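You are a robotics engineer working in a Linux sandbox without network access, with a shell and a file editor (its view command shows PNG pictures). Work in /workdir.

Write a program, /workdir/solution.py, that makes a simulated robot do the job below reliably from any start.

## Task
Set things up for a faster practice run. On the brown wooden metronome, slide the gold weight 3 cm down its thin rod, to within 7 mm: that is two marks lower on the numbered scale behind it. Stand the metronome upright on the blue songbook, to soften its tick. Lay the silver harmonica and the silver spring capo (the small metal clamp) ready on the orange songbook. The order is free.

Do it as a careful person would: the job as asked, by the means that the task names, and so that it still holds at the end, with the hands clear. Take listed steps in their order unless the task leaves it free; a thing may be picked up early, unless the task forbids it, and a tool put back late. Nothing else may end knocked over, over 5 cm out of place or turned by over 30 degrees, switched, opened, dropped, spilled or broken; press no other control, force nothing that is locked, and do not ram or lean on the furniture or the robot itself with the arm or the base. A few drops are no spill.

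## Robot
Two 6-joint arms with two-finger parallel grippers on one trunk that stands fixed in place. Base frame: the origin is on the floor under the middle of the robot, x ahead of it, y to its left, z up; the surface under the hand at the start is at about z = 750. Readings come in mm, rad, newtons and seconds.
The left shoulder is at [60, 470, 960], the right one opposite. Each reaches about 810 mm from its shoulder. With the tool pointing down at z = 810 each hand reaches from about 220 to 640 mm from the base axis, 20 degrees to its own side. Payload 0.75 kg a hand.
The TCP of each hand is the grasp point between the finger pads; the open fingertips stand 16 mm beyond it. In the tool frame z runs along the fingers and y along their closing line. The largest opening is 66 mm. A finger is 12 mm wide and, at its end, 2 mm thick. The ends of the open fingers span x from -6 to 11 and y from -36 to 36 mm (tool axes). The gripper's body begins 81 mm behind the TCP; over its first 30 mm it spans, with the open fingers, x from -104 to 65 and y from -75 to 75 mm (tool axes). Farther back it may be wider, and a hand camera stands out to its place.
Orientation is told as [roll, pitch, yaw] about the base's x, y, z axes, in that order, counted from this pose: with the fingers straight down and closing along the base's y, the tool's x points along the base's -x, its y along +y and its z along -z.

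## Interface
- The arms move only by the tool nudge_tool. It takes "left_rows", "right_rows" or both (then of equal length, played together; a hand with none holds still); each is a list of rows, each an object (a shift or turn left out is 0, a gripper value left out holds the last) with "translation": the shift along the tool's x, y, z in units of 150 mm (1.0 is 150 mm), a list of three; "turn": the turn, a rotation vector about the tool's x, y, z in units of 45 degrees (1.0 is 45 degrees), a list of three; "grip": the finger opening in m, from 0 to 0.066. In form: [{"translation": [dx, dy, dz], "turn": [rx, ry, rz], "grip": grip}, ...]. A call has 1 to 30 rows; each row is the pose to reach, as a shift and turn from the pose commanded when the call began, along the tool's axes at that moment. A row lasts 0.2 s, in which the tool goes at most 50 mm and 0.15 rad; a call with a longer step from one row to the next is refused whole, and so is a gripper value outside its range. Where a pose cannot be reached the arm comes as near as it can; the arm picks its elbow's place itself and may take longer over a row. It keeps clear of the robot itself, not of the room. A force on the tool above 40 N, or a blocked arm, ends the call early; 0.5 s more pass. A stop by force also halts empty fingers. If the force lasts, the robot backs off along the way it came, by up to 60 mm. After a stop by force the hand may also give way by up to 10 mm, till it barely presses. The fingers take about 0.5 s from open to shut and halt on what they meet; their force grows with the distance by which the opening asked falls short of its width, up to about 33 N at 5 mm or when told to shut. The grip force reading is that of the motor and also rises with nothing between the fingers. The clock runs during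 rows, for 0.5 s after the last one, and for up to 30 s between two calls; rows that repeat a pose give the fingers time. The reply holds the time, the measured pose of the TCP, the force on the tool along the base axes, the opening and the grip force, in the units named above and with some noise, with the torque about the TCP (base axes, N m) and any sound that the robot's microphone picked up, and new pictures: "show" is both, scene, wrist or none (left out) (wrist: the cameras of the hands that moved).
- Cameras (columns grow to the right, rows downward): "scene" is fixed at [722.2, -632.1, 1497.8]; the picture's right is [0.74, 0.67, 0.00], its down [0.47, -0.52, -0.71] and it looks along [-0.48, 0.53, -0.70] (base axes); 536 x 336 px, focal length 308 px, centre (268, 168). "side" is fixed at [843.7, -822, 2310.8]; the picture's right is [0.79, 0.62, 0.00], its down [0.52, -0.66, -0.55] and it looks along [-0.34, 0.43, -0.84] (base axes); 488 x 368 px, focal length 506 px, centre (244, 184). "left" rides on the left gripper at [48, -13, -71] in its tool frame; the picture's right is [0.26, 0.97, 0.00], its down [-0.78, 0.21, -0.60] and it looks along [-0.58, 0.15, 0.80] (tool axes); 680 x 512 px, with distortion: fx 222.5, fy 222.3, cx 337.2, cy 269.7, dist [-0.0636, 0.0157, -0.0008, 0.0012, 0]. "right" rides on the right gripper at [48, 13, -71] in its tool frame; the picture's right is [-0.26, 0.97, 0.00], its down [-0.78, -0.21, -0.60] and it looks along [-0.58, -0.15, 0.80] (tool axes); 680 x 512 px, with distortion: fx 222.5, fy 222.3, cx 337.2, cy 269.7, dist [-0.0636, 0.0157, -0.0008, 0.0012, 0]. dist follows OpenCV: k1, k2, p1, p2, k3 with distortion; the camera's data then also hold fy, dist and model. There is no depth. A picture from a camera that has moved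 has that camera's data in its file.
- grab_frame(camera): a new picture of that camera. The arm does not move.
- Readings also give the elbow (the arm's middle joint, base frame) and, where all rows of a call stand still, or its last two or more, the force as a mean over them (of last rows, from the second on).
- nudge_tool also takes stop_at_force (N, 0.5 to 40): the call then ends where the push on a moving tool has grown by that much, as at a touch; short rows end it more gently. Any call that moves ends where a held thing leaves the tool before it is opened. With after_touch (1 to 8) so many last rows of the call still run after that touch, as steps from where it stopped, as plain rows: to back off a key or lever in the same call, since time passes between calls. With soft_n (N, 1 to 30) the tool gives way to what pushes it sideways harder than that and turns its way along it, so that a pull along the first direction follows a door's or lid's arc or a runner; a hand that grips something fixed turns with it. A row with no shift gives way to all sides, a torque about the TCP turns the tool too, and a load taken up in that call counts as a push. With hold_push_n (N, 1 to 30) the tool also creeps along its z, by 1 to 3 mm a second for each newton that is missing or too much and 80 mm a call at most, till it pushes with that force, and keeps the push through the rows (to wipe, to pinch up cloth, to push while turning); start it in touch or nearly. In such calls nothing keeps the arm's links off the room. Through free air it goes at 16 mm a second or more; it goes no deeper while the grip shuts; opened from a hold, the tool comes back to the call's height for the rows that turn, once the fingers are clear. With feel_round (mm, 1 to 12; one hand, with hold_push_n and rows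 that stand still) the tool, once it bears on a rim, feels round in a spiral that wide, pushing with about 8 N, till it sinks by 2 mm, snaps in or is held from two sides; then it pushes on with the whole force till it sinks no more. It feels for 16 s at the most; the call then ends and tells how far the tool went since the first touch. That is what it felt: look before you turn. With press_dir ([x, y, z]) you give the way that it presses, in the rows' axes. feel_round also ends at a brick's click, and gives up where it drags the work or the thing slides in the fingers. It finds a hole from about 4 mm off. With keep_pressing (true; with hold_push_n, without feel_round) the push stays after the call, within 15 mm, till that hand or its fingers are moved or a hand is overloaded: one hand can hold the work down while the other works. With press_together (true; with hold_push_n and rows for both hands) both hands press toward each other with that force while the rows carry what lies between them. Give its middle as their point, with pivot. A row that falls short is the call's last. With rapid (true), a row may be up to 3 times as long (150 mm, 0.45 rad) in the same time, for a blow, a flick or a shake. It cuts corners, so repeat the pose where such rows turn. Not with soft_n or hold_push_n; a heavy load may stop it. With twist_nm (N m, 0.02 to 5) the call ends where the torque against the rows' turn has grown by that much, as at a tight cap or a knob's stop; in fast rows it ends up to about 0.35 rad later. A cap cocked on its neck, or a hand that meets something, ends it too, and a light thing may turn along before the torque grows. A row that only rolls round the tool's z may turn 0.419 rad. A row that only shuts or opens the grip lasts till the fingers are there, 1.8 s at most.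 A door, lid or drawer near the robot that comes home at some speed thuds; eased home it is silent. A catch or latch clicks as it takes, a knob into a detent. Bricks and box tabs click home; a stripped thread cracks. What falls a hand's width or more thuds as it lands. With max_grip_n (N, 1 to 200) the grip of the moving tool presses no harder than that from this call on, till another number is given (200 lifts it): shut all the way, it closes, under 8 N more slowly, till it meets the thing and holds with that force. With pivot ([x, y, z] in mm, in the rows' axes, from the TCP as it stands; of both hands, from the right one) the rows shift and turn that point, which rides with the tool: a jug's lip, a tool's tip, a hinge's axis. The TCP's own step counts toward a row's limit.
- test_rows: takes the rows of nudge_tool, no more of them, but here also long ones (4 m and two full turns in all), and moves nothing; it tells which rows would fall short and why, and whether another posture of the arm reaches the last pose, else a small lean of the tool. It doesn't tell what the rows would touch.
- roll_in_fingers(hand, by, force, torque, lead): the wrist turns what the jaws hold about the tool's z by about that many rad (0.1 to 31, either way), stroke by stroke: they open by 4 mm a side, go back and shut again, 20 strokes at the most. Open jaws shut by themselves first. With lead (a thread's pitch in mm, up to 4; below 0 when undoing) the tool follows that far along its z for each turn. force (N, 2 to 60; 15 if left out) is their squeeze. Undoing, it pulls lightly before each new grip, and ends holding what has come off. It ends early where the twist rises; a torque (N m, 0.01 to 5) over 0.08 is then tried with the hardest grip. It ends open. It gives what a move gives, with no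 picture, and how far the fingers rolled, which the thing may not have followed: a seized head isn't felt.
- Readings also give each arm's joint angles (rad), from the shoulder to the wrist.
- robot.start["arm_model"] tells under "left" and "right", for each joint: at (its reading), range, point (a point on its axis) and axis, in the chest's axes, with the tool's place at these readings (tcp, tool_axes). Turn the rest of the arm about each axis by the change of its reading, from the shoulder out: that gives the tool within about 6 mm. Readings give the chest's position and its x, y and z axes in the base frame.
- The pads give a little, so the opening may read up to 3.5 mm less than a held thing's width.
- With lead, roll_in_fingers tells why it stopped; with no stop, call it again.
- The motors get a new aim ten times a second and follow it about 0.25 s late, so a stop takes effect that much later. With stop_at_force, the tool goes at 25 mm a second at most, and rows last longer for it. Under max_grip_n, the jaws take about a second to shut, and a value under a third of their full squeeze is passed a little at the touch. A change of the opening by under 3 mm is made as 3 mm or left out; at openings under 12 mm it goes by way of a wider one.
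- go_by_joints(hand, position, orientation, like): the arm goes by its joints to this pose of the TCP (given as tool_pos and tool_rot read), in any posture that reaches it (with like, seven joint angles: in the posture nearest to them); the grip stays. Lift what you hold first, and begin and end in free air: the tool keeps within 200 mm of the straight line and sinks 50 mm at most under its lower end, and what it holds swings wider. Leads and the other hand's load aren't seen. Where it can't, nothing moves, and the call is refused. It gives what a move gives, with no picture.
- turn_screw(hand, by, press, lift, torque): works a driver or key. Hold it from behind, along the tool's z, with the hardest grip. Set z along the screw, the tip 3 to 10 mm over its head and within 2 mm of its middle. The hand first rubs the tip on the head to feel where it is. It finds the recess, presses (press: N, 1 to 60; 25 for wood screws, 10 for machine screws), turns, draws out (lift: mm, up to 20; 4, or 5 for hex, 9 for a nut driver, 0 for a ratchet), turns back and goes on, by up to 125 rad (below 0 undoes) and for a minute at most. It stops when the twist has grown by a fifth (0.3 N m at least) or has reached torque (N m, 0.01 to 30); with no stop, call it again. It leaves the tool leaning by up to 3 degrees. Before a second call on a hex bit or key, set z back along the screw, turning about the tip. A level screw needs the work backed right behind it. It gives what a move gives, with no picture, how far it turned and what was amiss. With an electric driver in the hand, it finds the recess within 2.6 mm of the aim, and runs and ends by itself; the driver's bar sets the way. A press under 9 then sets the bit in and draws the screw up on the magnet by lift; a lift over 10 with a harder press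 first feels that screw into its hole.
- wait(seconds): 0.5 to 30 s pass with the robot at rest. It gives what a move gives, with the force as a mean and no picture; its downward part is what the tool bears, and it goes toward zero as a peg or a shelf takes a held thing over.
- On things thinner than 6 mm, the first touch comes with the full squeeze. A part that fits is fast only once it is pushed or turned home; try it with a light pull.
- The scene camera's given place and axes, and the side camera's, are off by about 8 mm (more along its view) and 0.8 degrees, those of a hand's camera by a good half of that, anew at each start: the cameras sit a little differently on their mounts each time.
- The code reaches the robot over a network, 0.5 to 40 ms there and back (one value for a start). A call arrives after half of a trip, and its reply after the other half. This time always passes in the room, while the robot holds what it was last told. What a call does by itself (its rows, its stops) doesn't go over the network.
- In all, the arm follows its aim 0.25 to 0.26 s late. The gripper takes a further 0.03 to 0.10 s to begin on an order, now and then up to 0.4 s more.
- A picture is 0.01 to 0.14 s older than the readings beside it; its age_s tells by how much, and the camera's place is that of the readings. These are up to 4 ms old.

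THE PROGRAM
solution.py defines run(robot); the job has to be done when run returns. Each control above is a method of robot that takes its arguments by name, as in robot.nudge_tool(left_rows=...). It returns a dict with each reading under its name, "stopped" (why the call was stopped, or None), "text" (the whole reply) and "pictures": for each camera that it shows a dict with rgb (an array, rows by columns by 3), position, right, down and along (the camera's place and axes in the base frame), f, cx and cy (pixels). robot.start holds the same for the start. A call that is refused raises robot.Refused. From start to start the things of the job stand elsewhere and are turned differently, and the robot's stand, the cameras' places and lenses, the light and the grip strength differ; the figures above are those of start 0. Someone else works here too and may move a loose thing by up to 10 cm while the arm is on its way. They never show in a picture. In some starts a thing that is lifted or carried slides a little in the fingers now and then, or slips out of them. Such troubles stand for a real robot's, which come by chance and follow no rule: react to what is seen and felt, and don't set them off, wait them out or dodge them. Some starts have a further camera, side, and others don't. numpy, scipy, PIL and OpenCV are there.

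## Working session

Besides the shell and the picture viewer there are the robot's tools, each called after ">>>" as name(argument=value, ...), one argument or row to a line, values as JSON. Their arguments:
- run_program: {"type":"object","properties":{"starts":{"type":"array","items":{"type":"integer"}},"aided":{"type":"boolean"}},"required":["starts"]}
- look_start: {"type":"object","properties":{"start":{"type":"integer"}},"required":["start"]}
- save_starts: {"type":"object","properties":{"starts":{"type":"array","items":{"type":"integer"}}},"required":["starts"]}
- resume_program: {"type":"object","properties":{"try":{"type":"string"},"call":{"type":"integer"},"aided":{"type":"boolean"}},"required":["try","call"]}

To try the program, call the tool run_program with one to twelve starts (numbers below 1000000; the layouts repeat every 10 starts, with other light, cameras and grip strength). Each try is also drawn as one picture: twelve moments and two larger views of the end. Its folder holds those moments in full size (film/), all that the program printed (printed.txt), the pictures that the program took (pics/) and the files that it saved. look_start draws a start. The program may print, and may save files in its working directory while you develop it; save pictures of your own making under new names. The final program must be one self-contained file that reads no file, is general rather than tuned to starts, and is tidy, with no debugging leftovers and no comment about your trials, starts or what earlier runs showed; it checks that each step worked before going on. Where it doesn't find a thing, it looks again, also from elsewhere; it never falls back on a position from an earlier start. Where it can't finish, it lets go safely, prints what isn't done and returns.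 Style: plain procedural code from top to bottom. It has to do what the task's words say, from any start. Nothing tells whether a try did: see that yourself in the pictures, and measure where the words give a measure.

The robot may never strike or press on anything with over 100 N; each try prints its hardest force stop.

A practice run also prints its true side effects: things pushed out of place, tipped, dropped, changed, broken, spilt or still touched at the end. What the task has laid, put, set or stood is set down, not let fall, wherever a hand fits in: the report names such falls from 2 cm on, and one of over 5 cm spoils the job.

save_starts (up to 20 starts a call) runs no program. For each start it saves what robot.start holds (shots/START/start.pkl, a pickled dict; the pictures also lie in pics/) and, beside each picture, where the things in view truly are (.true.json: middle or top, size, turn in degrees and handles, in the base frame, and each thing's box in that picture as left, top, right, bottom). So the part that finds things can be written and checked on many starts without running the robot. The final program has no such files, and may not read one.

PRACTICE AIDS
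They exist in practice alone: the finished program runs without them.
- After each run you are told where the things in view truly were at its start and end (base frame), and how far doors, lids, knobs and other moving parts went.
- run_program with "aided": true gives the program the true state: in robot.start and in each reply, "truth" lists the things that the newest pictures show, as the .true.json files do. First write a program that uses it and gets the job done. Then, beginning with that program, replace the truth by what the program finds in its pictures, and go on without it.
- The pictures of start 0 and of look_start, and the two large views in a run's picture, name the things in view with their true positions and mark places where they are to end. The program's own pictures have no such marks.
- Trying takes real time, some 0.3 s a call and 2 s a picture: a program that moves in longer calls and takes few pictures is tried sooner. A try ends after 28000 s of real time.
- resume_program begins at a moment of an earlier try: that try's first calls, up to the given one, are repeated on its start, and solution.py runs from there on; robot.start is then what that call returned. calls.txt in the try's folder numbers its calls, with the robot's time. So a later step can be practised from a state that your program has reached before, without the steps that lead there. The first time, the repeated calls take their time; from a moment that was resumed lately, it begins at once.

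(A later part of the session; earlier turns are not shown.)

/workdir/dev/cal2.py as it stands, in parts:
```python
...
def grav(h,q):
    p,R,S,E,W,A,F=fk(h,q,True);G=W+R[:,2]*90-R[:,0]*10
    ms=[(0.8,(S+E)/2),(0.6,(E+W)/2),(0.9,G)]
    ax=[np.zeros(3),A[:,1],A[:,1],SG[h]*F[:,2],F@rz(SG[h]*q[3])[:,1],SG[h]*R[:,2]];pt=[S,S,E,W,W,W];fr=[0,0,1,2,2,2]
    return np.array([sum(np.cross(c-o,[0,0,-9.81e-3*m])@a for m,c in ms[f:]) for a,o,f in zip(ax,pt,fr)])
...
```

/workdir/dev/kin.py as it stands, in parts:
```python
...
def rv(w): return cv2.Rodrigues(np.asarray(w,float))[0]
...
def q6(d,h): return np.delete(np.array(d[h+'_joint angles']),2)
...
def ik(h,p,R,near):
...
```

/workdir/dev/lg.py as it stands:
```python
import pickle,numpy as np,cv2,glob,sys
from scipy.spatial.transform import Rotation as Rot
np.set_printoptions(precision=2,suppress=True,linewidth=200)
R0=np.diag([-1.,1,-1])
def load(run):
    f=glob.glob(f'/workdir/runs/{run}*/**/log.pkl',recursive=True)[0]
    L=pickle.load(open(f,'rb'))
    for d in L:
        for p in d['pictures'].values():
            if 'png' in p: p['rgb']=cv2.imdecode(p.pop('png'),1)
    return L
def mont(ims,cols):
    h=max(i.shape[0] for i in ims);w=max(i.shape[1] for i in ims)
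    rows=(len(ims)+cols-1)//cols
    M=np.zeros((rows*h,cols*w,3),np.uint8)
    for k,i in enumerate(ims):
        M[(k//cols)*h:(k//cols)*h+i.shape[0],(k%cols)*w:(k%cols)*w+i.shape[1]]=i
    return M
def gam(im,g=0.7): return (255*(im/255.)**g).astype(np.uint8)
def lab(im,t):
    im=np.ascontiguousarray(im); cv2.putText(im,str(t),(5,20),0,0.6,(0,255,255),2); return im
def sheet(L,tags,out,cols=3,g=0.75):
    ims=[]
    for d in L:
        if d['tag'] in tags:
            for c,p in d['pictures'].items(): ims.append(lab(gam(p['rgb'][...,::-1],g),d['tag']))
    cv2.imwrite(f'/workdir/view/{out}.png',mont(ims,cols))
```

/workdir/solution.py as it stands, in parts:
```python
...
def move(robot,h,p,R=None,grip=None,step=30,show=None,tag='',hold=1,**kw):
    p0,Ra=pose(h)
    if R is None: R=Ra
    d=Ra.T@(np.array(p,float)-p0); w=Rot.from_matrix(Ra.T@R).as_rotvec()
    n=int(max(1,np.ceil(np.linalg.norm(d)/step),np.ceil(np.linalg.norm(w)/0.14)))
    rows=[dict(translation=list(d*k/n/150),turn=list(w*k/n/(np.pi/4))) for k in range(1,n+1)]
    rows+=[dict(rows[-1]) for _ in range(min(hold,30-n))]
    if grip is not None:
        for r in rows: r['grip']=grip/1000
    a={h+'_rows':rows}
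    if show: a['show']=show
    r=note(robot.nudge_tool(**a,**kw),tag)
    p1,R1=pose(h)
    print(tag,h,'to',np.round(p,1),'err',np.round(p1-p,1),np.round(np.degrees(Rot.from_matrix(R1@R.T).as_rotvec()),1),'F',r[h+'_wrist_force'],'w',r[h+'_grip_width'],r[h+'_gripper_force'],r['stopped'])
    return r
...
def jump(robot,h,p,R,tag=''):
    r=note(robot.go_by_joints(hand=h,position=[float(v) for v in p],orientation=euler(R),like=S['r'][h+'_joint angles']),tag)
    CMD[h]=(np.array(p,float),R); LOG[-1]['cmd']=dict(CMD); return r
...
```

>>> run_program(
  starts=[5,2],
)

```text
start 5: the program ran to its end; ended at 230 s after 186 calls; force stops 0; side effects: none; picture: runs/004_start5/film.png
truly, at the start (base frame, mm): harmonica middle [448.0, -348.0, 760.0], turned -160.0 degrees; songbook middle [390.0, -76.0, 756.0], turned -105.0 degrees; metronome weight middle [477.0, 408.0, 893.0], slid to -0.0 (shut -45.0, open 15.0); metronome middle [506.0, 409.0, 861.0], turned -88.0 degrees; songbook middle [406.0, 114.0, 756.0], turned 90.0 degrees; ukulele capo middle [417.0, -249.0, 755.0], turned 37.0 degrees; metronome winding key middle [517.0, 339.0, 800.0], turned to 0.0 degrees (shut 0.0, open 2880.0); metronome pendulum middle [477.0, 408.0, 779.0], turned to -0.0 degrees (shut -32.0, open 32.0); capo lever middle [435.0, -228.0, 755.0], turned to 0.0 degrees (shut 0.0, open -24.0); instrument cleaner spray middle [700.0, 580.0, 862.0], turned -78.0 degrees
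truly, at the end (base frame, mm): harmonica middle [448.0, -348.0, 760.0], turned -160.0 degrees; songbook middle [390.0, -76.0, 756.0], turned -105.0 degrees; metronome weight middle [477.0, 408.0, 893.0], slid to -0.0 (shut -45.0, open 15.0); metronome middle [506.0, 409.0, 861.0], turned -88.0 degrees; songbook middle [406.0, 114.0, 756.0], turned 90.0 degrees; ukulele capo middle [417.0, -249.0, 755.0], turned 37.0 degrees; metronome winding key middle [517.0, 339.0, 800.0], turned to 0.0 degrees (shut 0.0, open 2880.0); capo lever middle [435.0, -228.0, 755.0], turned to 0.0 degrees (shut 0.0, open -24.0); metronome pendulum middle [477.0, 408.0, 779.0], turned to -0.0 degrees (shut -32.0, open 32.0)
truly, parts that move: metronome weight slides from -45 (shut) to 15 (open) mm: -0 at the start, -0 to -0 on the way, -0 at the end; metronome winding key turns from 0 (shut) to 2880 (open) degrees: 0 at the start, 0 to 0 on the way, 0 at the end; metronome pendulum turns from -32 (shut) to 32 (open) degrees: -0 at the start, -0 to -0 on the way, -0 at the end; capo lever turns from 0 (shut) to -24 (open) degrees: 0 at the start, 0 to 0 on the way, 0 at the end; spruce ukulele a string slides from 0 (shut) to 3 (open) mm: 0 at the start, 0 to 0 on the way, 0 at the end; spruce ukulele e string slides from 0 (shut) to 3 (open) mm: 0 at the start, 0 to 0 on the way, 0 at the end; spruce ukulele c string slides from 0 (shut) to 3 (open) mm: 0 at the start, 0 to 0 on the way, 0 at the end; spruce ukulele g string slides from 0 (shut) to 3 (open) mm: 0 at the start, 0 to 0 on the way, 0 at the end

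start 2: the program ran to its end; ended at 228 s after 186 calls; force stops 0; side effects: none; picture: runs/004_start2/film.png
truly, at the start (base frame, mm): harmonica middle [543.0, -265.0, 760.0], turned -127.0 degrees; songbook middle [455.0, -120.0, 756.0], turned 87.0 degrees; metronome middle [457.0, 391.0, 861.0], turned 99.0 degrees; songbook middle [502.0, 129.0, 756.0], turned 101.0 degrees; ukulele capo middle [384.0, -279.0, 755.0], turned 101.0 degrees; capo lever middle [372.0, -253.0, 755.0], turned to 0.0 degrees (shut 0.0, open -24.0); metronome winding key middle [438.0, 459.0, 800.0], turned to 0.0 degrees (shut 0.0, open 2880.0); spruce ukulele a string middle [723.0, -97.0, 816.0], slid to 0.0 (shut 0.0, open 3.0); spruce ukulele e string middle [734.0, -97.0, 816.0], slid to 0.0 (shut 0.0, open 3.0); spruce ukulele c string middle [745.0, -97.0, 816.0], slid to 0.0 (shut 0.0, open 3.0); instrument cleaner spray trigger middle [744.0, 560.0, 930.0], turned to -0.0 degrees (shut 0.0, open 20.0)
truly, at the end (base frame, mm): harmonica middle [543.0, -265.0, 760.0], turned -127.0 degrees; songbook middle [455.0, -120.0, 756.0], turned 87.0 degrees; metronome middle [457.0, 391.0, 861.0], turned 99.0 degrees; songbook middle [502.0, 129.0, 756.0], turned 101.0 degrees; ukulele capo middle [384.0, -279.0, 755.0], turned 101.0 degrees; capo lever middle [372.0, -253.0, 755.0], turned to 0.0 degrees (shut 0.0, open -24.0); metronome winding key middle [438.0, 459.0, 800.0], turned to 0.0 degrees (shut 0.0, open 2880.0)
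truly, parts that move: capo lever turns from 0 (shut) to -24 (open) degrees: 0 at the start, 0 to 0 on the way, 0 at the end; metronome winding key turns from 0 (shut) to 2880 (open) degrees: 0 at the start, 0 to 0 on the way, 0 at the end; spruce ukulele a string slides from 0 (shut) to 3 (open) mm: 0 at the start, 0 to 0 on the way, 0 at the end; spruce ukulele e string slides from 0 (shut) to 3 (open) mm: 0 at the start, 0 to 0 on the way, 0 at the end; spruce ukulele c string slides from 0 (shut) to 3 (open) mm: 0 at the start, 0 to 0 on the way, 0 at the end; instrument cleaner spray trigger turns from 0 (shut) to 20 (open) degrees: -0 at the start, -0 to -0 on the way, -0 at the end; spruce ukulele g string slides from 0 (shut) to 3 (open) mm: 0 at the start, 0 to 0 on the way, 0 at the end; spruce ukulele a string tuning peg turns from 0 (shut) to 360 (open) degrees: 0 at the start, 0 to 0 on the way, 0 at the end
```

```bash
cd /workdir/dev; cat > fr1.py <<'E'
from lg import *
from kin import *
from cal2 import grav
for run in ['004_start5','004_start2']:
  L=load(run)
  for h in ['left','right']:
    D=[d for d in L if d.get('hand')==h]
    Rt=lambda d:Rot.from_euler('xyz',d[h+'_tool_rot']).as_matrix()@R0
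    Q=np.array([ik(h,np.array(d[h+'_tool_pos']),Rt(d),q6(d,h)) for d in D]);C=np.array([ik(h,*d['cmd'][h],q6(d,h)) for d in D])
    E=(C-Q)*1000
    if run=='004_start5' and h=='left':
        for d,e in list(zip(D,E))[:20]+list(zip(D,E))[57:61]: print(d['tag'],d['cmd'][h][0],np.array(d[h+'_tool_pos']),e.round(0),d[h+'_wrist_force'])
    i=np.array([k for k,d in enumerate(D) if d['tag']=='rand']);dq=Q[i]-Q[i-1];G=np.array([grav(h,q) for q in Q[i]])
    print(run,h)
    for j in range(6):
        ok=np.abs(dq[:,j])>.08;A=np.c_[np.sign(dq[:,j]),G[:,j] if 0<j<5 else 0*G[:,j],np.ones(len(i))*(j in(1,2))][ok]
        x=np.linalg.lstsq(A,E[i][ok,j],rcond=None)[0];print('   j',j,'fric mrad, per Nm, const',x,'resid %.1f'%np.std(E[i][ok,j]-A@x),'mean+ %.1f mean- %.1f'%(E[i][dq[:,j]>.08,j].mean(),E[i][dq[:,j]<-.08,j].mean()))
E
python3 fr1.py
```

```text
go [ 350.  160. 1060.] [ 350.4  157.4 1048.6] [ -5. -27.   3.   6.  -7.  -5.] [8.0, -12.0, 5.1]
step2 [ 350.  160. 1062.] [ 350.6  157.8 1048.6] [ -3. -28.  -3.   1.  -0.   2.] [7.2, -10.0, 0.8]
step2 [ 350.  160. 1064.] [ 350.7  158.7 1049.4] [ -0. -27.  -9.  -2.   4.   5.] [2.8, -5.9, -5.2]
step2 [ 350.  160. 1066.] [ 350.4  159.5 1049.5] [  0. -28. -12.  -1.   3.   5.] [2.3, -2.5, -7.7]
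step2 [ 350.  160. 1068.] [ 350.4  159.7 1050.3] [  0. -29. -14.   1.   4.   3.] [-1.4, 1.2, -10.3]
step2 [ 350.  160. 1070.] [ 350.4  160.1 1051.3] [  0. -29. -17.   3.   5.  -0.] [-0.4, -0.2, -10.5]
step2 [ 350.  160. 1074.] [ 350.1  160.2 1055.4] [  1. -27. -18.  -3.   5.   7.] [-1.6, 0.0, -11.3]
step2 [ 350.  160. 1078.] [ 350.7  159.9 1060.1] [  1. -27. -16.  -0.   5.   3.] [-0.8, -1.1, -9.8]
step2 [ 350.  160. 1082.] [ 350.8  160.1 1062.8] [  1. -28. -19.   2.   6.   2.] [0.0, -0.4, -9.6]
step2 [ 350.  160. 1080.] [ 350.9  160.1 1063.5] [  1. -26. -12.   2.   0.   2.] [5.4, -3.7, -2.7]
step2 [ 350.  160. 1078.] [ 351.1  159.8 1064. ] [  1. -25.  -6.   2.  -5.   3.] [7.4, -6.5, 3.2]
step2 [ 350.  160. 1076.] [ 351.3  159.2 1064.1] [  0. -24.  -2.   3.  -5.   1.] [9.1, -9.5, 5.4]
step2 [ 350.  160. 1074.] [ 351.   159.4 1062.1] [  1. -22.  -5.   0.  -2.   5.] [10.2, -9.7, 5.8]
step2 [ 350.  160. 1072.] [ 351.1  159.4 1061.5] [ -1. -21.  -3.   5.  -3.  -2.] [8.7, -7.9, 5.9]
step2 [ 350.  160. 1070.] [ 351.1  159.4 1059.7] [ -0. -20.  -4.   4.  -1.  -0.] [8.4, -9.5, 6.6]
step2 [ 350.  160. 1068.] [ 350.8  160.  1058.1] [  0. -18.  -5.   3.  -2.   1.] [7.7, -8.0, 6.5]
step2 [ 350.  160. 1066.] [ 351.   159.5 1058.1] [  1. -16.  -1.   1.  -3.   2.] [4.8, -6.8, 6.8]
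step2 [ 350.  160. 1064.] [ 350.5  159.6 1055.7] [  1. -15.  -4.  -1.   0.   5.] [6.8, -6.1, 5.4]
step2 [ 350.  160. 1062.] [ 350.2  160.4 1053.5] [  0. -14.  -6.   3.  -2.  -0.] [6.3, -5.8, 5.9]
step2 [ 350.  160. 1060.] [ 350.2  160.4 1053.2] [  1. -12.  -3.  -1.  -5.   5.] [6.5, -5.7, 6.1]
step1 [ 350.  160. 1060.] [ 349.2  163.9 1052.4] [  6.  -1. -17.  -7.   1.  10.] [-7.3, 9.6, -5.4]
wait [ 350.  160. 1060.] [ 349.1  163.2 1053.1] [  4.  -1. -15.  -2.   1.   4.] [-5.7, 8.0, -2.8]
wait [ 350.  160. 1060.] [ 349.3  162.8 1053.5] [  4.  -2. -13.  -1.  -0.   3.] [-4.3, 7.0, -1.1]
wait [ 350.  160. 1060.] [ 349.5  162.6 1053.9] [  5.  -2. -12.  -8.  -0.  11.] [-4.0, 5.8, -0.6]
004_start5 left
   j 0 fric mrad, per Nm, const [2.56 0.   0.  ] resid 3.6 mean+ 3.5 mean- -1.7
   j 1 fric mrad, per Nm, const [14.68 -4.37  7.05] resid 4.9 mean+ -2.4 mean- -26.3
   j 2 fric mrad, per Nm, const [ 8.14 -2.44  0.69] resid 6.1 mean+ -0.5 mean- -16.7
   j 3 fric mrad, per Nm, const [  0.84 -16.76   0.  ] resid 3.6 mean+ 1.5 mean- -3.9
   j 4 fric mrad, per Nm, const [ 2.85 -2.33  0.  ] resid 5.0 mean+ 3.0 mean- -3.2
   j 5 fric mrad, per Nm, const [4.8 0.  0. ] resid 5.5 mean+ 6.1 mean- -3.3
004_start5 right
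   j 0 fric mrad, per Nm, const [3.62 0.   0.  ] resid 3.6 mean+ 5.0 mean- -2.6
   j 1 fric mrad, per Nm, const [ 15.43  -1.32 -11.56] resid 3.5 mean+ -4.7 mean- -32.9
   j 2 fric mrad, per Nm, const [ 8.53 -0.76 -4.43] resid 5.2 mean+ 1.7 mean- -15.5
   j 3 fric mrad, per Nm, const [4.23 5.44 0.  ] resid 6.5 mean+ 3.3 mean- -3.9
   j 4 fric mrad, per Nm, const [4.99 2.93 0.  ] resid 5.7 mean+ 6.5 mean- -3.3
   j 5 fric mrad, per Nm, const [5.41 0.   0.  ] resid 8.9 mean+ 7.2 mean- -3.5
004_start2 left
   j 0 fric mrad, per Nm, const [3.44 0.   0.  ] resid 3.5 mean+ 3.2 mean- -3.6
   j 1 fric mrad, per Nm, const [14.99 -2.85 -0.77] resid 5.7 mean+ -1.5 mean- -28.0
   j 2 fric mrad, per Nm, const [  9.96   6.61 -35.  ] resid 6.9 mean+ 0.4 mean- -19.8
   j 3 fric mrad, per Nm, const [ 2.23 -0.39  0.  ] resid 4.8 mean+ 2.2 mean- -2.4
   j 4 fric mrad, per Nm, const [5.47 4.98 0.  ] resid 7.2 mean+ 6.9 mean- -3.1
   j 5 fric mrad, per Nm, const [4.73 0.   0.  ] resid 6.0 mean+ 4.5 mean- -5.0
004_start2 right
   j 0 fric mrad, per Nm, const [3.2 0.  0. ] resid 2.6 mean+ 3.2 mean- -3.2
   j 1 fric mrad, per Nm, const [18.58 -3.84  3.54] resid 2.7 mean+ -2.8 mean- -32.4
   j 2 fric mrad, per Nm, const [  6.82   5.19 -24.54] resid 6.8 mean+ -1.4 mean- -13.8
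   j 3 fric mrad, per Nm, const [ 3.68 -9.03  0.  ] resid 5.1 mean+ 3.9 mean- -5.3
   j 4 fric mrad, per Nm, const [ 2.33 -0.44  0.  ] resid 4.6 mean+ 3.3 mean- -1.7
   j 5 fric mrad, per Nm, const [4.7 0.  0. ] resid 6.1 mean+ 5.9 mean- -3.5
```

```bash
cd /workdir/dev; python3 -c "
from lg import *
ims=[]
for run in ['003_start2','003_start10']:
  for d in load(run):
    if d['tag'] in('g66','g15') and 'right' in d['pictures']:
        im=gam(d['pictures']['right']['rgb'][170:,:,::-1],.5)
        im=cv2.resize(im,None,fx=1.4,fy=1.4,interpolation=cv2.INTER_CUBIC); ims.append(lab(im,run+d['tag'])); print(im.shape)
cv2.imwrite('../view/a.png',mont(ims,2))
"
```

```text
(479, 952, 3)
(479, 952, 3)
(479, 952, 3)
(479, 952, 3)
```

View /workdir/view/a.png

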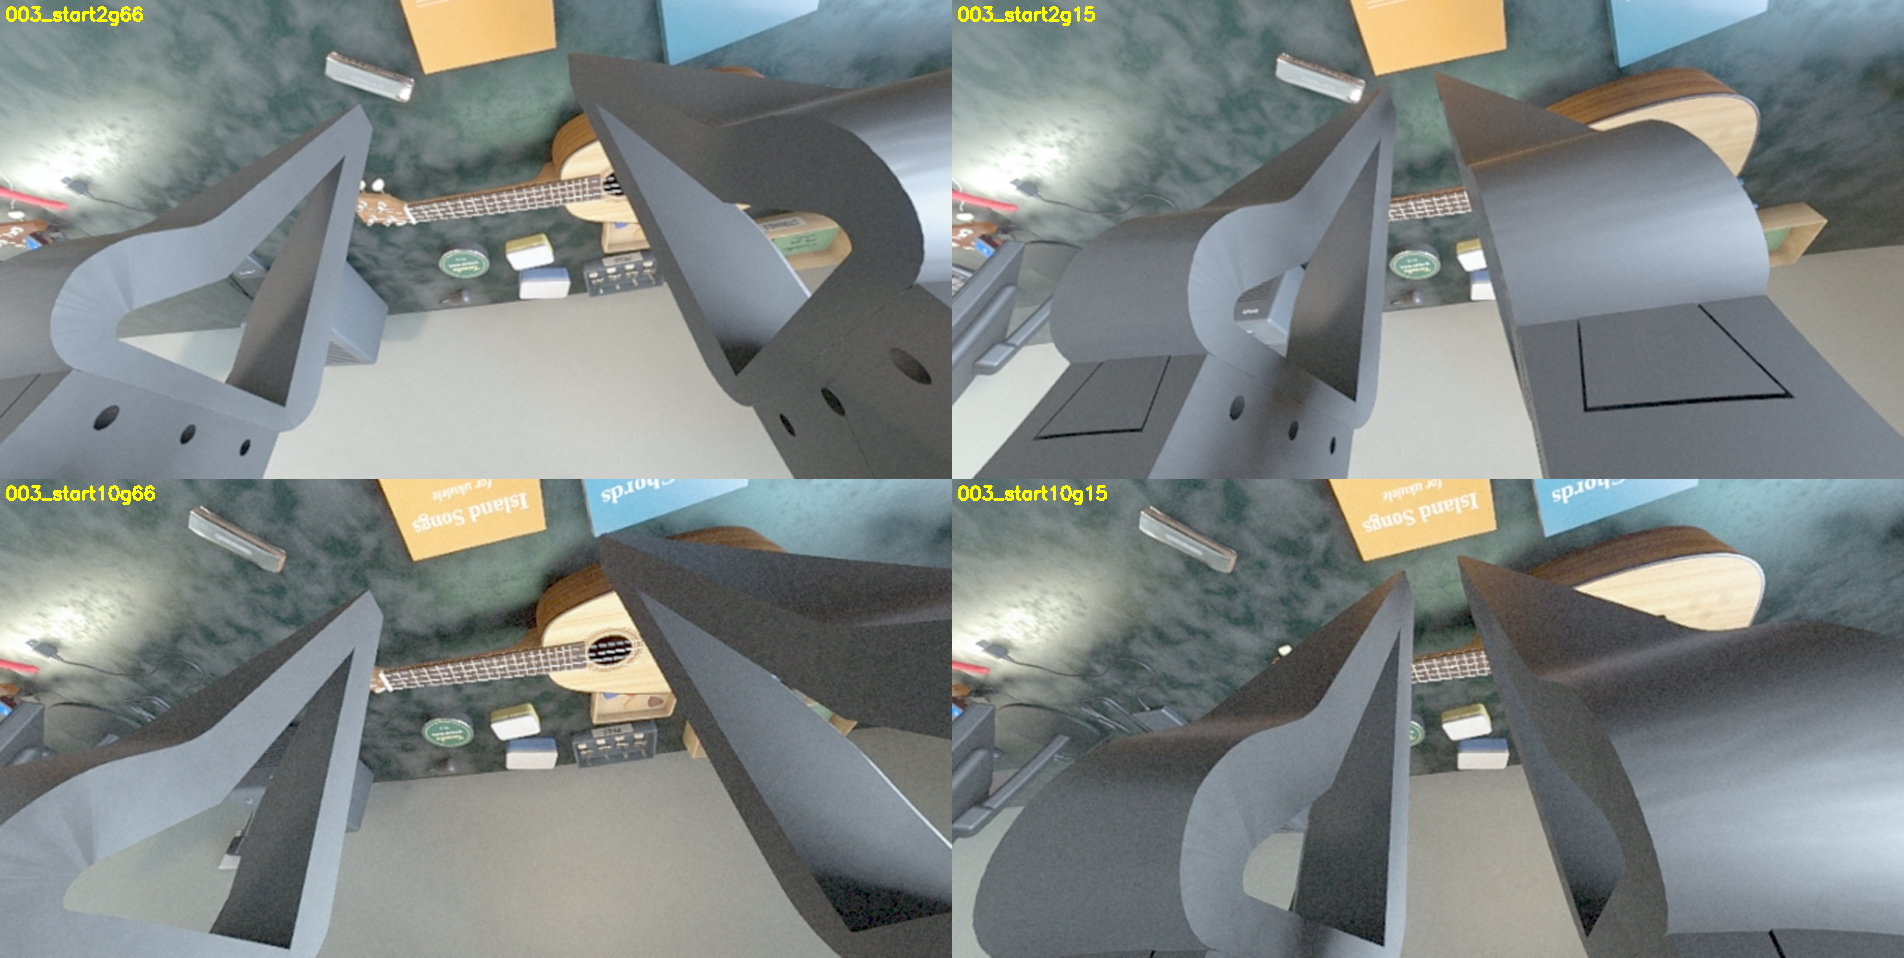

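```bash
cd /workdir/dev; cat > fing.py <<'E'
from lg import *
from kin import *
K=np.array([[222.5,0,337.2],[0,222.3,269.7],[0,0,1]]);k=np.array([-0.0636,0.0157,-0.0008,0.0012,0])
mR=rv([-0.4482,-0.582,1.758])
d=load('003_start2')[-3];p=d['pictures']['right'];Rt=Rot.from_euler('xyz',d['right_tool_rot']).as_matrix()@R0
mR=Rt.T@np.array([p['right'],p['down'],p['along']]).T
def ray(X,Y,rot):
    u=np.array([[[(X%952+.5)/1.4-.5,(Y%479+.5)/1.4-.5+170]]])
    n=cv2.undistortPointsIter(u,K,k,None,None,(3,50,1e-9))[0,0];return rv(np.radians(rot))@mR@np.r_[n,1]
m2=(np.array([48.15,15.8,-69.5]),[.23,-.36,0]);m10=(np.array([46.7,8.4,-62]),[0,-.07,0])
def bp(name,m,y,pts):
    print(name,[tuple((m[0]+ray(X,Y,m[1])*(y-m[0][1])/ray(X,Y,m[1])[1])[[0,2]].round(1).tolist()) for X,Y in pts])
bp('L2 tip,tip,hole tip,hole corner',m2,-33,[(359,105),(372,128),(345,156),(287,407)])
bp('L10',m10,-33,[(369,591),(383,616),(354,647),(291,949)])
bp('R2',m2,33,[(569,55),(570,80),(597,103),(737,376)])
bp('R10',m10,33,[(601,535),(601,563),(635,588),(851,931)])
bp('L2 g15',m2,-7.5,[(1386,86),(1395,110),(1380,137),(1355,401)])
bp('L2 outline',m2,-33,[(211,226),(130,240),(80,268),(51,325),(72,367),(20,420),(265,478),(280,432),(320,400)])
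def tri(name,A):
    # same point at two openings
    M=[];b=[]
    for m,o,X,Y in A:
        r=ray(X,Y,m[1]);r/=np.linalg.norm(r);Pm=np.eye(3)-np.outer(r,r);M.append(Pm);b.append(Pm@(m[0]-[0,o,0]))
    print(name,np.linalg.lstsq(np.vstack(M),np.concatenate(b),rcond=None)[0])
tri('panel corner',[(m2,-33,42,375),(m2,-7.5,1101,363)])
bp('hump inner',m2,-7.5,[(1205,353),(1188,290),(1225,215),(1297,197)])
for X,Y,x in[(1070,363,28),(1049,320,30),(1080,245,28),(1200,212,16),(1300,175,12),(1380,88,6)]:
    r=ray(X,Y,m2[1]);print([ (m2[0]+r*(xx-m2[0][0])/r[0]-[0,-7.5,0]).round(0).tolist() for xx in (x-4,x,x+4)])
E
python3 fing.py
```

```text
L2 tip,tip,hole tip,hole corner [(7.9, 17.0), (-1.7, 17.2), (3.5, -3.6), (-9.5, -56.9)]
L10 [(8.3, 15.4), (-1.4, 15.8), (4.6, -5.0), (-7.7, -57.0)]
R2 [(9.9, 12.2), (1.3, 13.7), (8.7, -11.8), (3.4, -59.8)]
R10 [(8.8, 14.9), (0.2, 15.5), (5.6, -6.5), (-2.2, -57.4)]
L2 g15 [(7.5, 18.2), (-1.6, 18.2), (5.0, -5.3), (-1.9, -58.4)]
L2 outline [(21.5, -41.1), (28.5, -48.5), (30.0, -53.0), (27.7, -57.7), (23.4, -60.0), (23.4, -63.5), (-10.4, -65.4), (-10.0, -60.2), (-18.1, -54.1)]
panel corner [  1.25 -49.78 -52.12]
hump inner [(26.5, -61.3), (30.7, -58.4), (31.4, -51.7), (23.8, -42.7)]
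[[24.0, -18.0, -60.0], [28.0, -11.0, -62.0], [32.0, -5.0, -63.0]]
[[26.0, -23.0, -57.0], [30.0, -15.0, -59.0], [34.0, -6.0, -61.0]]
[[24.0, -36.0, -45.0], [28.0, -26.0, -49.0], [32.0, -16.0, -53.0]]
[[12.0, -35.0, -29.0], [16.0, -28.0, -33.0], [20.0, -22.0, -38.0]]
[[8.0, -17.0, -18.0], [12.0, -13.0, -23.0], [16.0, -9.0, -28.0]]
[[2.0, -5.0, 30.0], [6.0, -3.0, 21.0], [10.0, -0.0, 12.0]]
```

```bash
cd /workdir/dev; cat > p1_arm.py <<'E'
import cv2
import numpy as np
from scipy.spatial.transform import Rotation

# Lengths are in mm, angles in rad; positions are in the base frame unless said otherwise.
HANDS = ("left", "right")
SIDE = {"left": 1, "right": -1}
UP = np.array([0.0, 0.0, 1.0])
FINGERS_DOWN = np.diag([-1.0, 1.0, -1.0])
TABLE_Z = 750.0
TRAVEL_Z = 1030.0
OPEN = 66.0
FINGERTIP = np.array([3.5, 0.0, 16.0])

UPPER_ARM, ELBOW_SET, FOREARM, WRIST_TO_TCP = 300.0, 60.0, 300.0, 200.0
JOINT_LOW = np.array([-2.9, -1.6, 0.55, -2.9, 0.3, -2.95])
JOINT_HIGH = np.array([2.9, 1.15, 2.9, 2.9, 2.12, 2.95])
# How far a joint's command runs ahead of the joint while it turns backward or forward.
LEAD_BACK = np.array([-3.0, -29.0, -17.0, -3.0, -3.0, -4.0]) / 1000
LEAD_FORWARD = np.array([3.0, -3.0, 0.0, 3.0, 4.0, 5.0]) / 1000


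# ---------------------------------------------------------------- geometry

def turn(vector):
    return cv2.Rodrigues(np.asarray(vector, float))[0]


def turn_vector(matrix):
    return Rotation.from_matrix(matrix).as_rotvec()


def about_z(angle):
    c, s = np.cos(angle), np.sin(angle)
    return np.array([[c, -s, 0], [s, c, 0], [0, 0, 1.0]])


def about_y(angle):
    c, s = np.cos(angle), np.sin(angle)
    return np.array([[c, 0, s], [0, 1.0, 0], [-s, 0, c]])


def wrap(angle, period=2 * np.pi):
    return (angle + period / 2) % period - period / 2


def tool_axes(heading, lean=0.0):
    """Fingers down, leaning toward the heading; the camera sits behind them."""
    return about_z(heading) @ about_y(-lean) @ FINGERS_DOWN


def to_base(pose, points):
    """Points of a thing whose pose is (x, y, z of its foot, yaw), in the base frame."""
    return np.asarray(points, float) @ about_z(pose[3]).T + pose[:3]


def to_own(pose, points):
    return (np.asarray(points, float) - pose[:3]) @ about_z(pose[3])


# ---------------------------------------------------------------- arms

def shoulder(hand):
    return np.array([60.0, 470.0 * SIDE[hand], 960.0])


def forward(hand, q):
    """The TCP's position and axes at the six joint angles q."""
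    s = -SIDE[hand]
    waist = about_z(s * q[0])
    forearm = waist @ about_y(q[1] + q[2])
    axes = forearm @ about_z(s * q[3]) @ about_y(q[4]) @ about_z(s * q[5])
    elbow = shoulder(hand) + waist @ about_y(q[1]) @ [ELBOW_SET, 0, UPPER_ARM]
    return elbow + FOREARM * forearm[:, 2] + WRIST_TO_TCP * axes[:, 2], axes


def inverse(hand, position, axes):
    """Joint angles for a pose of the TCP, with the elbow up and the wrist bent down."""
    s = -SIDE[hand]
    wrist = position - WRIST_TO_TCP * axes[:, 2] - shoulder(hand)
    upper, kink = np.hypot(ELBOW_SET, UPPER_ARM), np.arctan2(ELBOW_SET, UPPER_ARM)
    bend = np.arccos(np.clip((wrist @ wrist - upper**2 - FOREARM**2) / (2 * upper * FOREARM), -1, 1))
    waist = np.arctan2(wrist[1], wrist[0])
    lift = (np.arctan2(np.hypot(wrist[0], wrist[1]), wrist[2])
            - np.arctan2(FOREARM * np.sin(bend), upper + FOREARM * np.cos(bend)))
    m = (about_z(waist) @ about_y(lift + bend)).T @ axes
    return np.array([s * waist, lift - kink, bend + kink, s * np.arctan2(m[1, 2], m[0, 2]),
                     np.arccos(np.clip(m[2, 2], -1, 1)), s * np.arctan2(m[2, 1], -m[2, 0])])


def read_pose(reply, hand):
    axes = Rotation.from_euler("xyz", reply[hand + "_tool_rot"]).as_matrix() @ FINGERS_DOWN
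    return np.array(reply[hand + "_tool_pos"], float), axes


def read_joints(reply, hand):
    return inverse(hand, *read_pose(reply, hand))


def tool_pose(job, hand):
    """Where the TCP truly is: the readings, corrected by the calibration."""
    return forward(hand, read_joints(job["reply"], hand) + job["cal"][hand][:6])


def joints_for(job, hand, position, axes):
    return inverse(hand, position, axes) - job["cal"][hand][:6]


def margin(path):
    """How far the joints stay from their limits along a path; below 0 it cannot be followed."""
    path = np.atleast_2d(path)
    if len(path) > 1 and np.abs(np.diff(path, axis=0)).max() > 1.0:
        return -1.0
    return min((path - JOINT_LOW).min(), (JOINT_HIGH - path).min())


def straight_path(job, hand, start, goal, step=25.0, spin=None):
    """Joint angles along a straight line between two poses."""
    (p0, r0), (p1, r1) = start, goal
    spin = turn_vector(r1 @ r0.T) if spin is None else spin
    count = int(np.ceil(max(np.linalg.norm(p1 - p0) / step, np.linalg.norm(spin) / (0.004 * step), 1)))
    return np.array([joints_for(job, hand, p0 + u * (p1 - p0), turn(u * spin) @ r0)
                     for u in np.arange(1, count + 1) / count])


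def play(job, hand, path, grip=None, rest=0, **options):
    """Follow a path of joint angles, leading each joint by its friction. False if it was stopped."""
    for first in range(0, len(path), 20):
        part = path[first:first + 20]
        before = read_joints(job["reply"], hand)
        lead, last = job["lead"][hand], before
        origin, axes = forward(hand, before + lead)
        rows = []
        for q in part:
            lead = lead + np.clip(np.clip(lead + 3 * (q - last), LEAD_BACK, LEAD_FORWARD) - lead, -0.014, 0.014)
            last = q
            p, r = forward(hand, q + lead)
            rows.append({"translation": (axes.T @ (p - origin) / 150).tolist(),
                         "turn": (turn_vector(axes.T @ r) / (np.pi / 4)).tolist()})
        if first + 20 >= len(path):
            rows += [dict(rows[-1]) for _ in range(rest)]
        if grip is not None:
            rows[0]["grip"] = grip / 1000
        job["reply"] = job["robot"].nudge_tool(**{hand + "_rows": rows}, **options)
        after = read_joints(job["reply"], hand)
        job["lead"][hand] = np.clip(lead + last - after, LEAD_BACK, LEAD_FORWARD)
        if job["reply"]["stopped"]:
            return False
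    return True


def glide(job, hand, position, axes=None, step=25.0, within=None, **options):
    """Move in a straight line; with `within`, correct until the TCP is that near. False if it fails."""
    axes = tool_pose(job, hand)[1] if axes is None else axes
    for _ in range(4):
        path = straight_path(job, hand, tool_pose(job, hand), (position, axes), step)
        if margin(path[-1]) < -0.05 or margin(path) < -0.3 or not play(job, hand, path, **options):
            return False
        if within is None or np.linalg.norm(tool_pose(job, hand)[0] - position) < within:
            break
    return True


def swing(job, hand, position, axes, **options):
    """Move through free air with all joints turning evenly."""
    start, goal = read_joints(job["reply"], hand), joints_for(job, hand, position, axes)
    if margin(goal) < -0.05:
        return False
    poses = [forward(hand, start + u * (goal - start)) for u in np.linspace(0, 1, 21)]
    pace = max(max(np.linalg.norm(p1 - p0) / 35, np.linalg.norm(turn_vector(r1 @ r0.T)) / 0.11)
               for (p0, r0), (p1, r1) in zip(poses, poses[1:]))
    count = max(int(np.ceil(20 * pace)), 1)
    return play(job, hand, start + np.outer(np.arange(1, count + 1) / count, goal - start), **options)


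def set_grip(job, hand, width, **options):
    """Open or shut the fingers in place and return the opening that they reach."""
    job["reply"] = job["robot"].nudge_tool(**{hand + "_rows": [{"grip": width / 1000}, {}, {}]}, **options)
    return job["reply"][hand + "_grip_width"]
E
cat > p2_shapes.py <<'E'


# ---------------------------------------------------------------- shapes

FOOT = [(0, 1), (1, 2), (2, 3), (3, 0)]
TOP = [(4, 5), (5, 6), (6, 7), (7, 4)]
POSTS = [(0, 4), (1, 5), (2, 6), (3, 7)]


def block(low, high):
    """Corners of a block between two level rectangles, each (z, x from, x to, y from, y to)."""
    return np.array([[x, y, z] for z, x0, x1, y0, y1 in (low, high)
                     for x, y in ((x0, y0), (x1, y0), (x1, y1), (x0, y1))], float)


def planes(corners):
    faces = np.array([(0, 3, 2), (4, 5, 6), (0, 1, 5), (1, 2, 6), (2, 3, 7), (3, 0, 4)])
    a, b, c = corners[faces.T]
    normals = np.cross(b - a, c - a)
    normals /= np.linalg.norm(normals, axis=1, keepdims=True)
    return normals, (normals * a).sum(1)


def edges(corners, pairs):
    return [(corners[a], corners[b]) for a, b in pairs]


def make_shape(blocks, lines, pitch):
    """Solids that hide what lies behind them, and points along the lines that show in a picture."""
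    points, tangents = [], []
    for a, b in np.array(lines, float):
        length = np.linalg.norm(b - a)
        count = max(int(length / pitch), 2)
        points += [a + (b - a) * k / (count + 1) for k in range(1, count + 1)]
        tangents += [(b - a) / length] * count
    return {"solids": [planes(corners) for corners in blocks], "blocks": blocks,
            "points": np.array(points), "tangents": np.array(tangents)}


def book_shape():
    body = block((0, -75, 75, -105, 105), (12, -75, 75, -105, 105))
    return make_shape([body], edges(body, TOP + FOOT), 7)


def metronome_shape():
    """Its front, with the scale and the rod, faces its own -y."""
    plinth = block((0, -58, 58, -56, 56), (7, -58, 58, -56, 56))
    chest = block((7, -55, 55, -53, 53), (64.3, -44.4, 44.4, -45.7, 42))
    tower = block((64.3, -44.4, 44.4, -21.9, 42), (205.2, -18, 18, -19.9, 10.9))
    cap = block((205.2, -18.5, 18.5, -21, 11.5), (222, -1.5, 1.5, -7.1, -4.1))
    scale = np.array([[-13.5, -22.4, 68.6], [13.5, -22.4, 68.6], [13.5, -20.5, 200], [-13.5, -20.5, 200]])
    ledge = [(chest[4], chest[5]), (chest[4], tower[0]), (chest[5], tower[1]), (tower[0], tower[1])]
    lines = (edges(plinth, TOP + FOOT) + edges(chest, POSTS) + ledge + edges(tower, POSTS)
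             + edges(cap, FOOT + POSTS) + edges(scale, FOOT))
    return make_shape([plinth, chest, tower, cap], lines, 6)


def finger_blocks(width, spare):
    """Both fingers in the tool frame, at this opening and grown by `spare`."""
    blocks = []
    for sections in (((-42, -15, 25, 27), (17, -2, 9, 3)), ((-66, -19, 32, 32), (-42, -15, 28, 28)),
                     ((-95, -16, 24, 32), (-66, -16, 24, 32))):
        for side in (-1, 1):
            blocks.append(block(*[(z + spare * (z > 0), x0 - spare, x1 + spare,
                                   *sorted((side * (width / 2 - spare), side * (width / 2 + thick + spare))))
                                  for z, x0, x1, thick in sections]))
    return blocks


SHAPES = {"blue book": book_shape(), "orange book": book_shape(), "metronome": metronome_shape()}
E
cat > p3_see.py <<'E'


# ---------------------------------------------------------------- pictures

# Spread of a calibration: six joint offsets, then the camera's turn and shift on its mount.
CAL_SPREAD = np.array([0.02, 0.008, 0.008, 0.05, 0.025, 0.02, 0.006, 0.006, 0.003, 4.0, 3.5, 5.5])
VIEW_SPREAD = np.array([0.0015, 0.0015, 0.0015, 0.35, 0.35, 0.35])


def make_view(reply, hand):
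    """The hand camera's picture in a reply, with the readings that place it."""
    picture = reply["pictures"][hand]
    position, axes = read_pose(reply, hand)
    camera = Rotation.from_matrix(np.array([picture["right"], picture["down"], picture["along"]]).T).as_matrix()
    return {"hand": hand, "joints": read_joints(reply, hand), "width": reply[hand + "_grip_width"],
            "mount": (axes.T @ (picture["position"] - position), axes.T @ camera), "slack": np.zeros(6),
            "image": cv2.GaussianBlur(np.asarray(picture["rgb"], np.float32), (0, 0), 0.8),
            "focus": np.array([picture["f"], picture.get("fy", picture["f"])]),
            "centre": np.array([picture["cx"], picture["cy"]]),
            "lens": np.array(picture.get("dist", np.zeros(5)), float)}


def camera_pose(view, cal):
    position, axes = forward(view["hand"], view["joints"] + cal[:6])
    return (position + axes @ (view["mount"][0] + cal[9:]) + view["slack"][3:],
            turn(view["slack"][:3]) @ axes @ turn(cal[6:9]) @ view["mount"][1])


def project(view, points):
    local = (points - view["eye"]) @ view["axes"]
    depth = np.maximum(local[..., 2], 1.0)
    x, y = local[..., 0] / depth, local[..., 1] / depth
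    k1, k2, p1, p2 = view["lens"][:4]
    r = x * x + y * y
    gain = 1 + r * (k1 + r * k2)
    return np.stack([x * gain + 2 * p1 * x * y + p2 * (r + 2 * x * x),
                     y * gain + p1 * (r + 2 * y * y) + 2 * p2 * x * y], -1) * view["focus"] + view["centre"]


def sample(image, pixels):
    """Values of an image at pixel positions; 0 outside of it."""
    grid = np.clip(pixels, -9, 9999).reshape(len(pixels), -1, 2).astype(np.float32)
    return cv2.remap(image, grid, None, cv2.INTER_LINEAR).reshape(pixels.shape[:-1] + image.shape[2:])


def hidden(solids, points, eye):
    """Which points have one of the solids between themselves and the eye."""
    covered = np.zeros(len(points), bool)
    for normals, offsets in solids:
        height, slope = points @ normals.T - offsets + 0.2, (eye - points) @ normals.T + 1e-9
        crossing = -height / slope
        covered |= np.where(slope < 0, crossing, 0).max(1) < np.where(slope > 0, crossing, 1).min(1)
    return covered


def mask_fingers(view, cal, spare):
    """Note in the view which pixels show the room rather than the fingers."""
    rows, columns = view["image"].shape[:2]
    grid = np.mgrid[1.5:rows:4, 1.5:columns:4][::-1].transpose(1, 2, 0)
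    matrix = np.array([[view["focus"][0], 0, view["centre"][0]], [0, view["focus"][1], view["centre"][1]], [0, 0, 1]])
    flat = cv2.undistortPoints(grid.reshape(-1, 1, 2), matrix, view["lens"])[:, 0]
    eye = view["mount"][0] + cal[9:]
    ends = eye + 200 * np.c_[flat, np.ones(len(flat))] @ (turn(cal[6:9]) @ view["mount"][1]).T
    free = ~hidden([planes(b) for b in finger_blocks(view["width"], spare)], ends, eye)
    free = cv2.erode(free.reshape(grid.shape[:2]).astype(np.float32), np.ones((3, 3)), borderValue=0)
    view["free"] = cv2.resize(free, (columns, rows))


def in_sight(view, points, things):
    """Which points the view shows, given the fingers and the things as {name: pose}."""
    shown = sample(view["free"], project(view, points)) > 0.5
    for name, pose in things.items():
        shown &= ~hidden(SHAPES[name]["solids"], to_own(pose, points), to_own(pose, view["eye"]))
    return shown


def outline(view, name, things):
    """The visible points on a thing's lines: in its own frame, as pixels, and the lines' normals there."""
    shape, pose = SHAPES[name], things[name]
    points = to_base(pose, shape["points"])
    shown = in_sight(view, points, things)
    if not shown.any():
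        return np.zeros((0, 3)), np.zeros((0, 2)), np.zeros((0, 2))
    pixels = project(view, points[shown])
    along = project(view, to_base(pose, (shape["points"] + shape["tangents"])[shown])) - pixels
    along /= np.linalg.norm(along, axis=1, keepdims=True) + 1e-9
    return shape["points"][shown], pixels, along[:, ::-1] * [-1, 1]


def match_edges(view, pixels, normals, reach):
    """For each pixel, the likeliest edge within reach along its normal, and a weight for it."""
    steps = np.arange(-reach - 1, reach + 1.01, 0.5)
    along = normals[:, ::-1] * [1, -1]
    grid = (pixels[:, None, None] + steps[:, None, None] * normals[:, None, None]
            + np.arange(-2, 3)[:, None] * along[:, None, None])
    profile = sample(view["image"], grid).mean(2)
    slope = np.linalg.norm(profile[:, 2:] - profile[:, :-2], axis=2)
    before, here, after = slope[:, :-2], slope[:, 1:-1], slope[:, 2:]
    steps = steps[2:-2]
    merit = ((here >= after) & (here > before)) * here / (here + 8) * np.exp(-0.5 * (steps / reach) ** 2)
    best = np.arange(len(pixels)), merit.argmax(1)
    before, here, after = before[best], here[best], after[best]
    shift = steps[best[1]] + 0.25 * np.clip((before - after) / np.minimum(before - 2 * here + after, -1e-6), -1, 1)
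    return pixels + shift[:, None] * normals, (merit[best] > 0) * here**2 / (here**2 + 25)


def place_camera(job, view):
    view["eye"], view["axes"] = camera_pose(view, job["cal"][view["hand"]])


def fit(job, views, names, reaches, calibrate=False):
    """Lay the named things' lines on the edges in the views, by moving the things and, a little, the cameras.

    With `calibrate` the arms' calibrations and the table's height are fitted along with them.
    """
    things = job["things"]
    first_thing = 25
    first_view = first_thing + 3 * len(names)
    spread = np.r_[np.r_[CAL_SPREAD, CAL_SPREAD, 3.0] * (1 if calibrate else 1e-4),
                   np.tile([30.0, 30.0, 0.3], len(names)), np.tile(VIEW_SPREAD * (1 if calibrate else 3), len(views))]
    for reach in reaches:
        matches = []
        for v, view in enumerate(views):
            place_camera(job, view)
            for n, name in enumerate(names):
                own, pixels, normals = outline(view, name, things)
                if len(own) > 5:
                    matches.append((v, n, own, normals, *match_edges(view, pixels, normals, reach)))
        for _ in range(3):
            drift = np.zeros(len(spread))
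            drift[:first_thing] = np.r_[job["cal"]["left"], job["cal"]["right"], job["table"] - TABLE_Z] * calibrate
            drift[first_view:] = np.concatenate([view["slack"] for view in views])
            normal, pull = np.diag(spread**-2), -drift / spread**2
            levers = [camera_levers(job, view) if calibrate else np.zeros((6, 12)) for view in views]
            for v, n, own, normals, found, weight in matches:
                view, pose = views[v], things[names[n]]
                points = to_base(pose, own)
                pixels = project(view, points)
                error = ((found - pixels) * normals).sum(1)
                by_point = np.stack([((project(view, points + e) - pixels) * normals).sum(1) * 100
                                     for e in np.eye(3) / 100], 1)
                by_camera = np.c_[np.cross(by_point, points - view["eye"]), -by_point]
                by_yaw = np.cross(points - pose[:3], by_point)[:, 2]
                rows = np.c_[by_camera @ levers[v], by_point[:, 2], by_point[:, :2], by_yaw, by_camera]
                columns = np.r_[12 * HANDS.index(view["hand"]) + np.arange(12), 24,
                                first_thing + 3 * n + np.arange(3), first_view + 6 * v + np.arange(6)]
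                weight = weight / (1 + (error / (0.3 * reach)) ** 2) ** 2
                normal[np.ix_(columns, columns)] += rows.T @ (rows * weight[:, None])
                pull[columns] += rows.T @ (weight * error)
            step = np.linalg.solve(normal, pull)
            for h, hand in enumerate(HANDS):
                job["cal"][hand] = job["cal"][hand] + step[12 * h:12 * h + 12]
            job["table"] += step[24]
            for name in things:
                things[name] = things[name] + [0, 0, step[24], 0]
            for name, (dx, dy, dyaw) in zip(names, step[first_thing:first_view].reshape(-1, 3)):
                things[name] = things[name] + [dx, dy, 0, dyaw]
            for view, change in zip(views, step[first_view:].reshape(-1, 6)):
                view["slack"] = view["slack"] + change
                place_camera(job, view)
    job["doubt"] = np.sqrt(np.diag(np.linalg.inv(normal)))[:first_thing]


def camera_levers(job, view):
    """How the camera turns and shifts with each value of its arm's calibration."""
    levers = []
    for change in np.eye(12) * 1e-4:
        eye, axes = camera_pose(view, job["cal"][view["hand"]] + change)
        spin = axes @ view["axes"].T
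        levers.append(np.r_[spin[2, 1], spin[0, 2], spin[1, 0], eye - view["eye"]] * 1e4)
    return np.array(levers).T


def look(job, hand, spare=2.0):
    job["reply"] = job["robot"].grab_frame(camera=hand)
    view = make_view(job["reply"], hand)
    mask_fingers(view, job["cal"][hand], spare)
    place_camera(job, view)
    return view


def aim(hand, target, heading, lean, height, ahead=0.1):
    """A pose at this height from which the camera sees the target just past the fingertips."""
    axes = tool_axes(heading, lean)
    sight = axes @ [-ahead, 0, 1]
    position = target - axes @ [48, -13 * SIDE[hand], -71]
    return position + sight * (height - position[2]) / sight[2], axes


def new_job(robot):
    return {"robot": robot, "reply": robot.start, "table": TABLE_Z, "things": {},
            "cal": {hand: np.zeros(12) for hand in HANDS},
            "lead": {hand: (LEAD_BACK + LEAD_FORWARD) / 2 for hand in HANDS}}
E
cat > rec.py <<'E'


# ---------------------------------------------------------------- recording (development only)
import pickle
LOG=[]
TAG=['']
class Rec:
    def __init__(s,robot):
        s.r=robot; s.Refused=robot.Refused; s.start=s.note(robot.start,'start',{})
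    def note(s,r,call,k):
        d={a:b for a,b in r.items() if a!='pictures'}; d['tag']=TAG[0]; d['call']=call
        d['args']={a:(b if 'rows' not in a else [b[0],b[-1],len(b)]) for a,b in k.items()}
        d['pictures']={}
        for c,p in (r.get('pictures') or {}).items():
            p=dict(p); p['png']=cv2.imencode('.png',p.pop('rgb'))[1]; d['pictures'][c]=p
        LOG.append(d); return r
    def __getattr__(s,n):
        return lambda **k: s.note(getattr(s.r,n)(**k),n,k)
def dump(): pickle.dump(LOG,open('log.pkl','wb'))
def truth_of(r):
    T={}
    for t in r['truth']:
        n={'ukulele capo':'capo'}.get(t['name'],t['name'])
        if n=='songbook': n='blue book' if t['centre'][1]>-20 else 'orange book'
        if 'yaw' in t and 'ukulele' not in n and 'spray' not in n: T[n]=np.r_[t['centre'][:2],750.,np.radians(t['yaw'])]
    return T
E
cat > x1.py <<'E'
def run(robot):
    job=new_job(Rec(robot)); T=truth_of(robot.start); rad=np.radians
    try:
        for h in HANDS:
            p,R=tool_pose(job,h); glide(job,h,np.r_[p[:2],1060],tool_axes(0),grip=14)
        for h in HANDS:
            s=SIDE[h]; o=HANDS[s>0]
            swing(job,o,np.array([330,-s*450,1060.]),tool_axes(0))
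            TAG[0]='survey'
            swing(job,h,np.array([400,s*220,1060.]),tool_axes(0),rest=1); look(job,h)
            book=T['blue book' if s>0 else 'orange book'][:3]
            for k,(hd,ln) in enumerate([(20,10),(45,30),(80,15),(100,40),(50,50),(0,35),(-40,5),(-90,-10),(140,-5)]):
                TAG[0]='cal%d'%k
                p,R=aim(h,book+[0,s*30,0],-s*rad(hd),rad(ln),1030 if s>0 else 960)
                for i in range(30):
                    if margin(joints_for(job,h,p,R))>0: break
                    d=shoulder(h)-p; d[2]=0; p=p+10*d/np.linalg.norm(d)
                ok=swing(job,h,p,R,rest=1); print(h,k,i,ok,np.round(tool_pose(job,h)[0]-p,1),end='; ')
                if ok: look(job,h)
            if s>0:
                m=T['metronome']
                for k,hd in enumerate((-100,-50,0,50,100,150)):
                    TAG[0]='met%d'%k
                    p,R=aim(h,m[:3]+[0,0,110],rad(hd),rad(10),1030,0.25)
                    if swing(job,h,p,R,rest=1): look(job,h)
            else:
                for n in ('capo','harmonica'):
                    for k,(hd,z,g) in enumerate(((0,950,14),(45,850,14),(120,850,66),(-60,810,66),(30,800,66))):
                        TAG[0]='%s%d'%(n,k)
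                        p,R=aim(h,T[n][:3],rad(hd),0,z,0.15)
                        if swing(job,h,p,R,rest=2,grip=g): look(job,h)
    finally: dump()
E
cat p1_arm.py p2_shapes.py p3_see.py rec.py x1.py > ../solution.py
```

```text
(no output)
```

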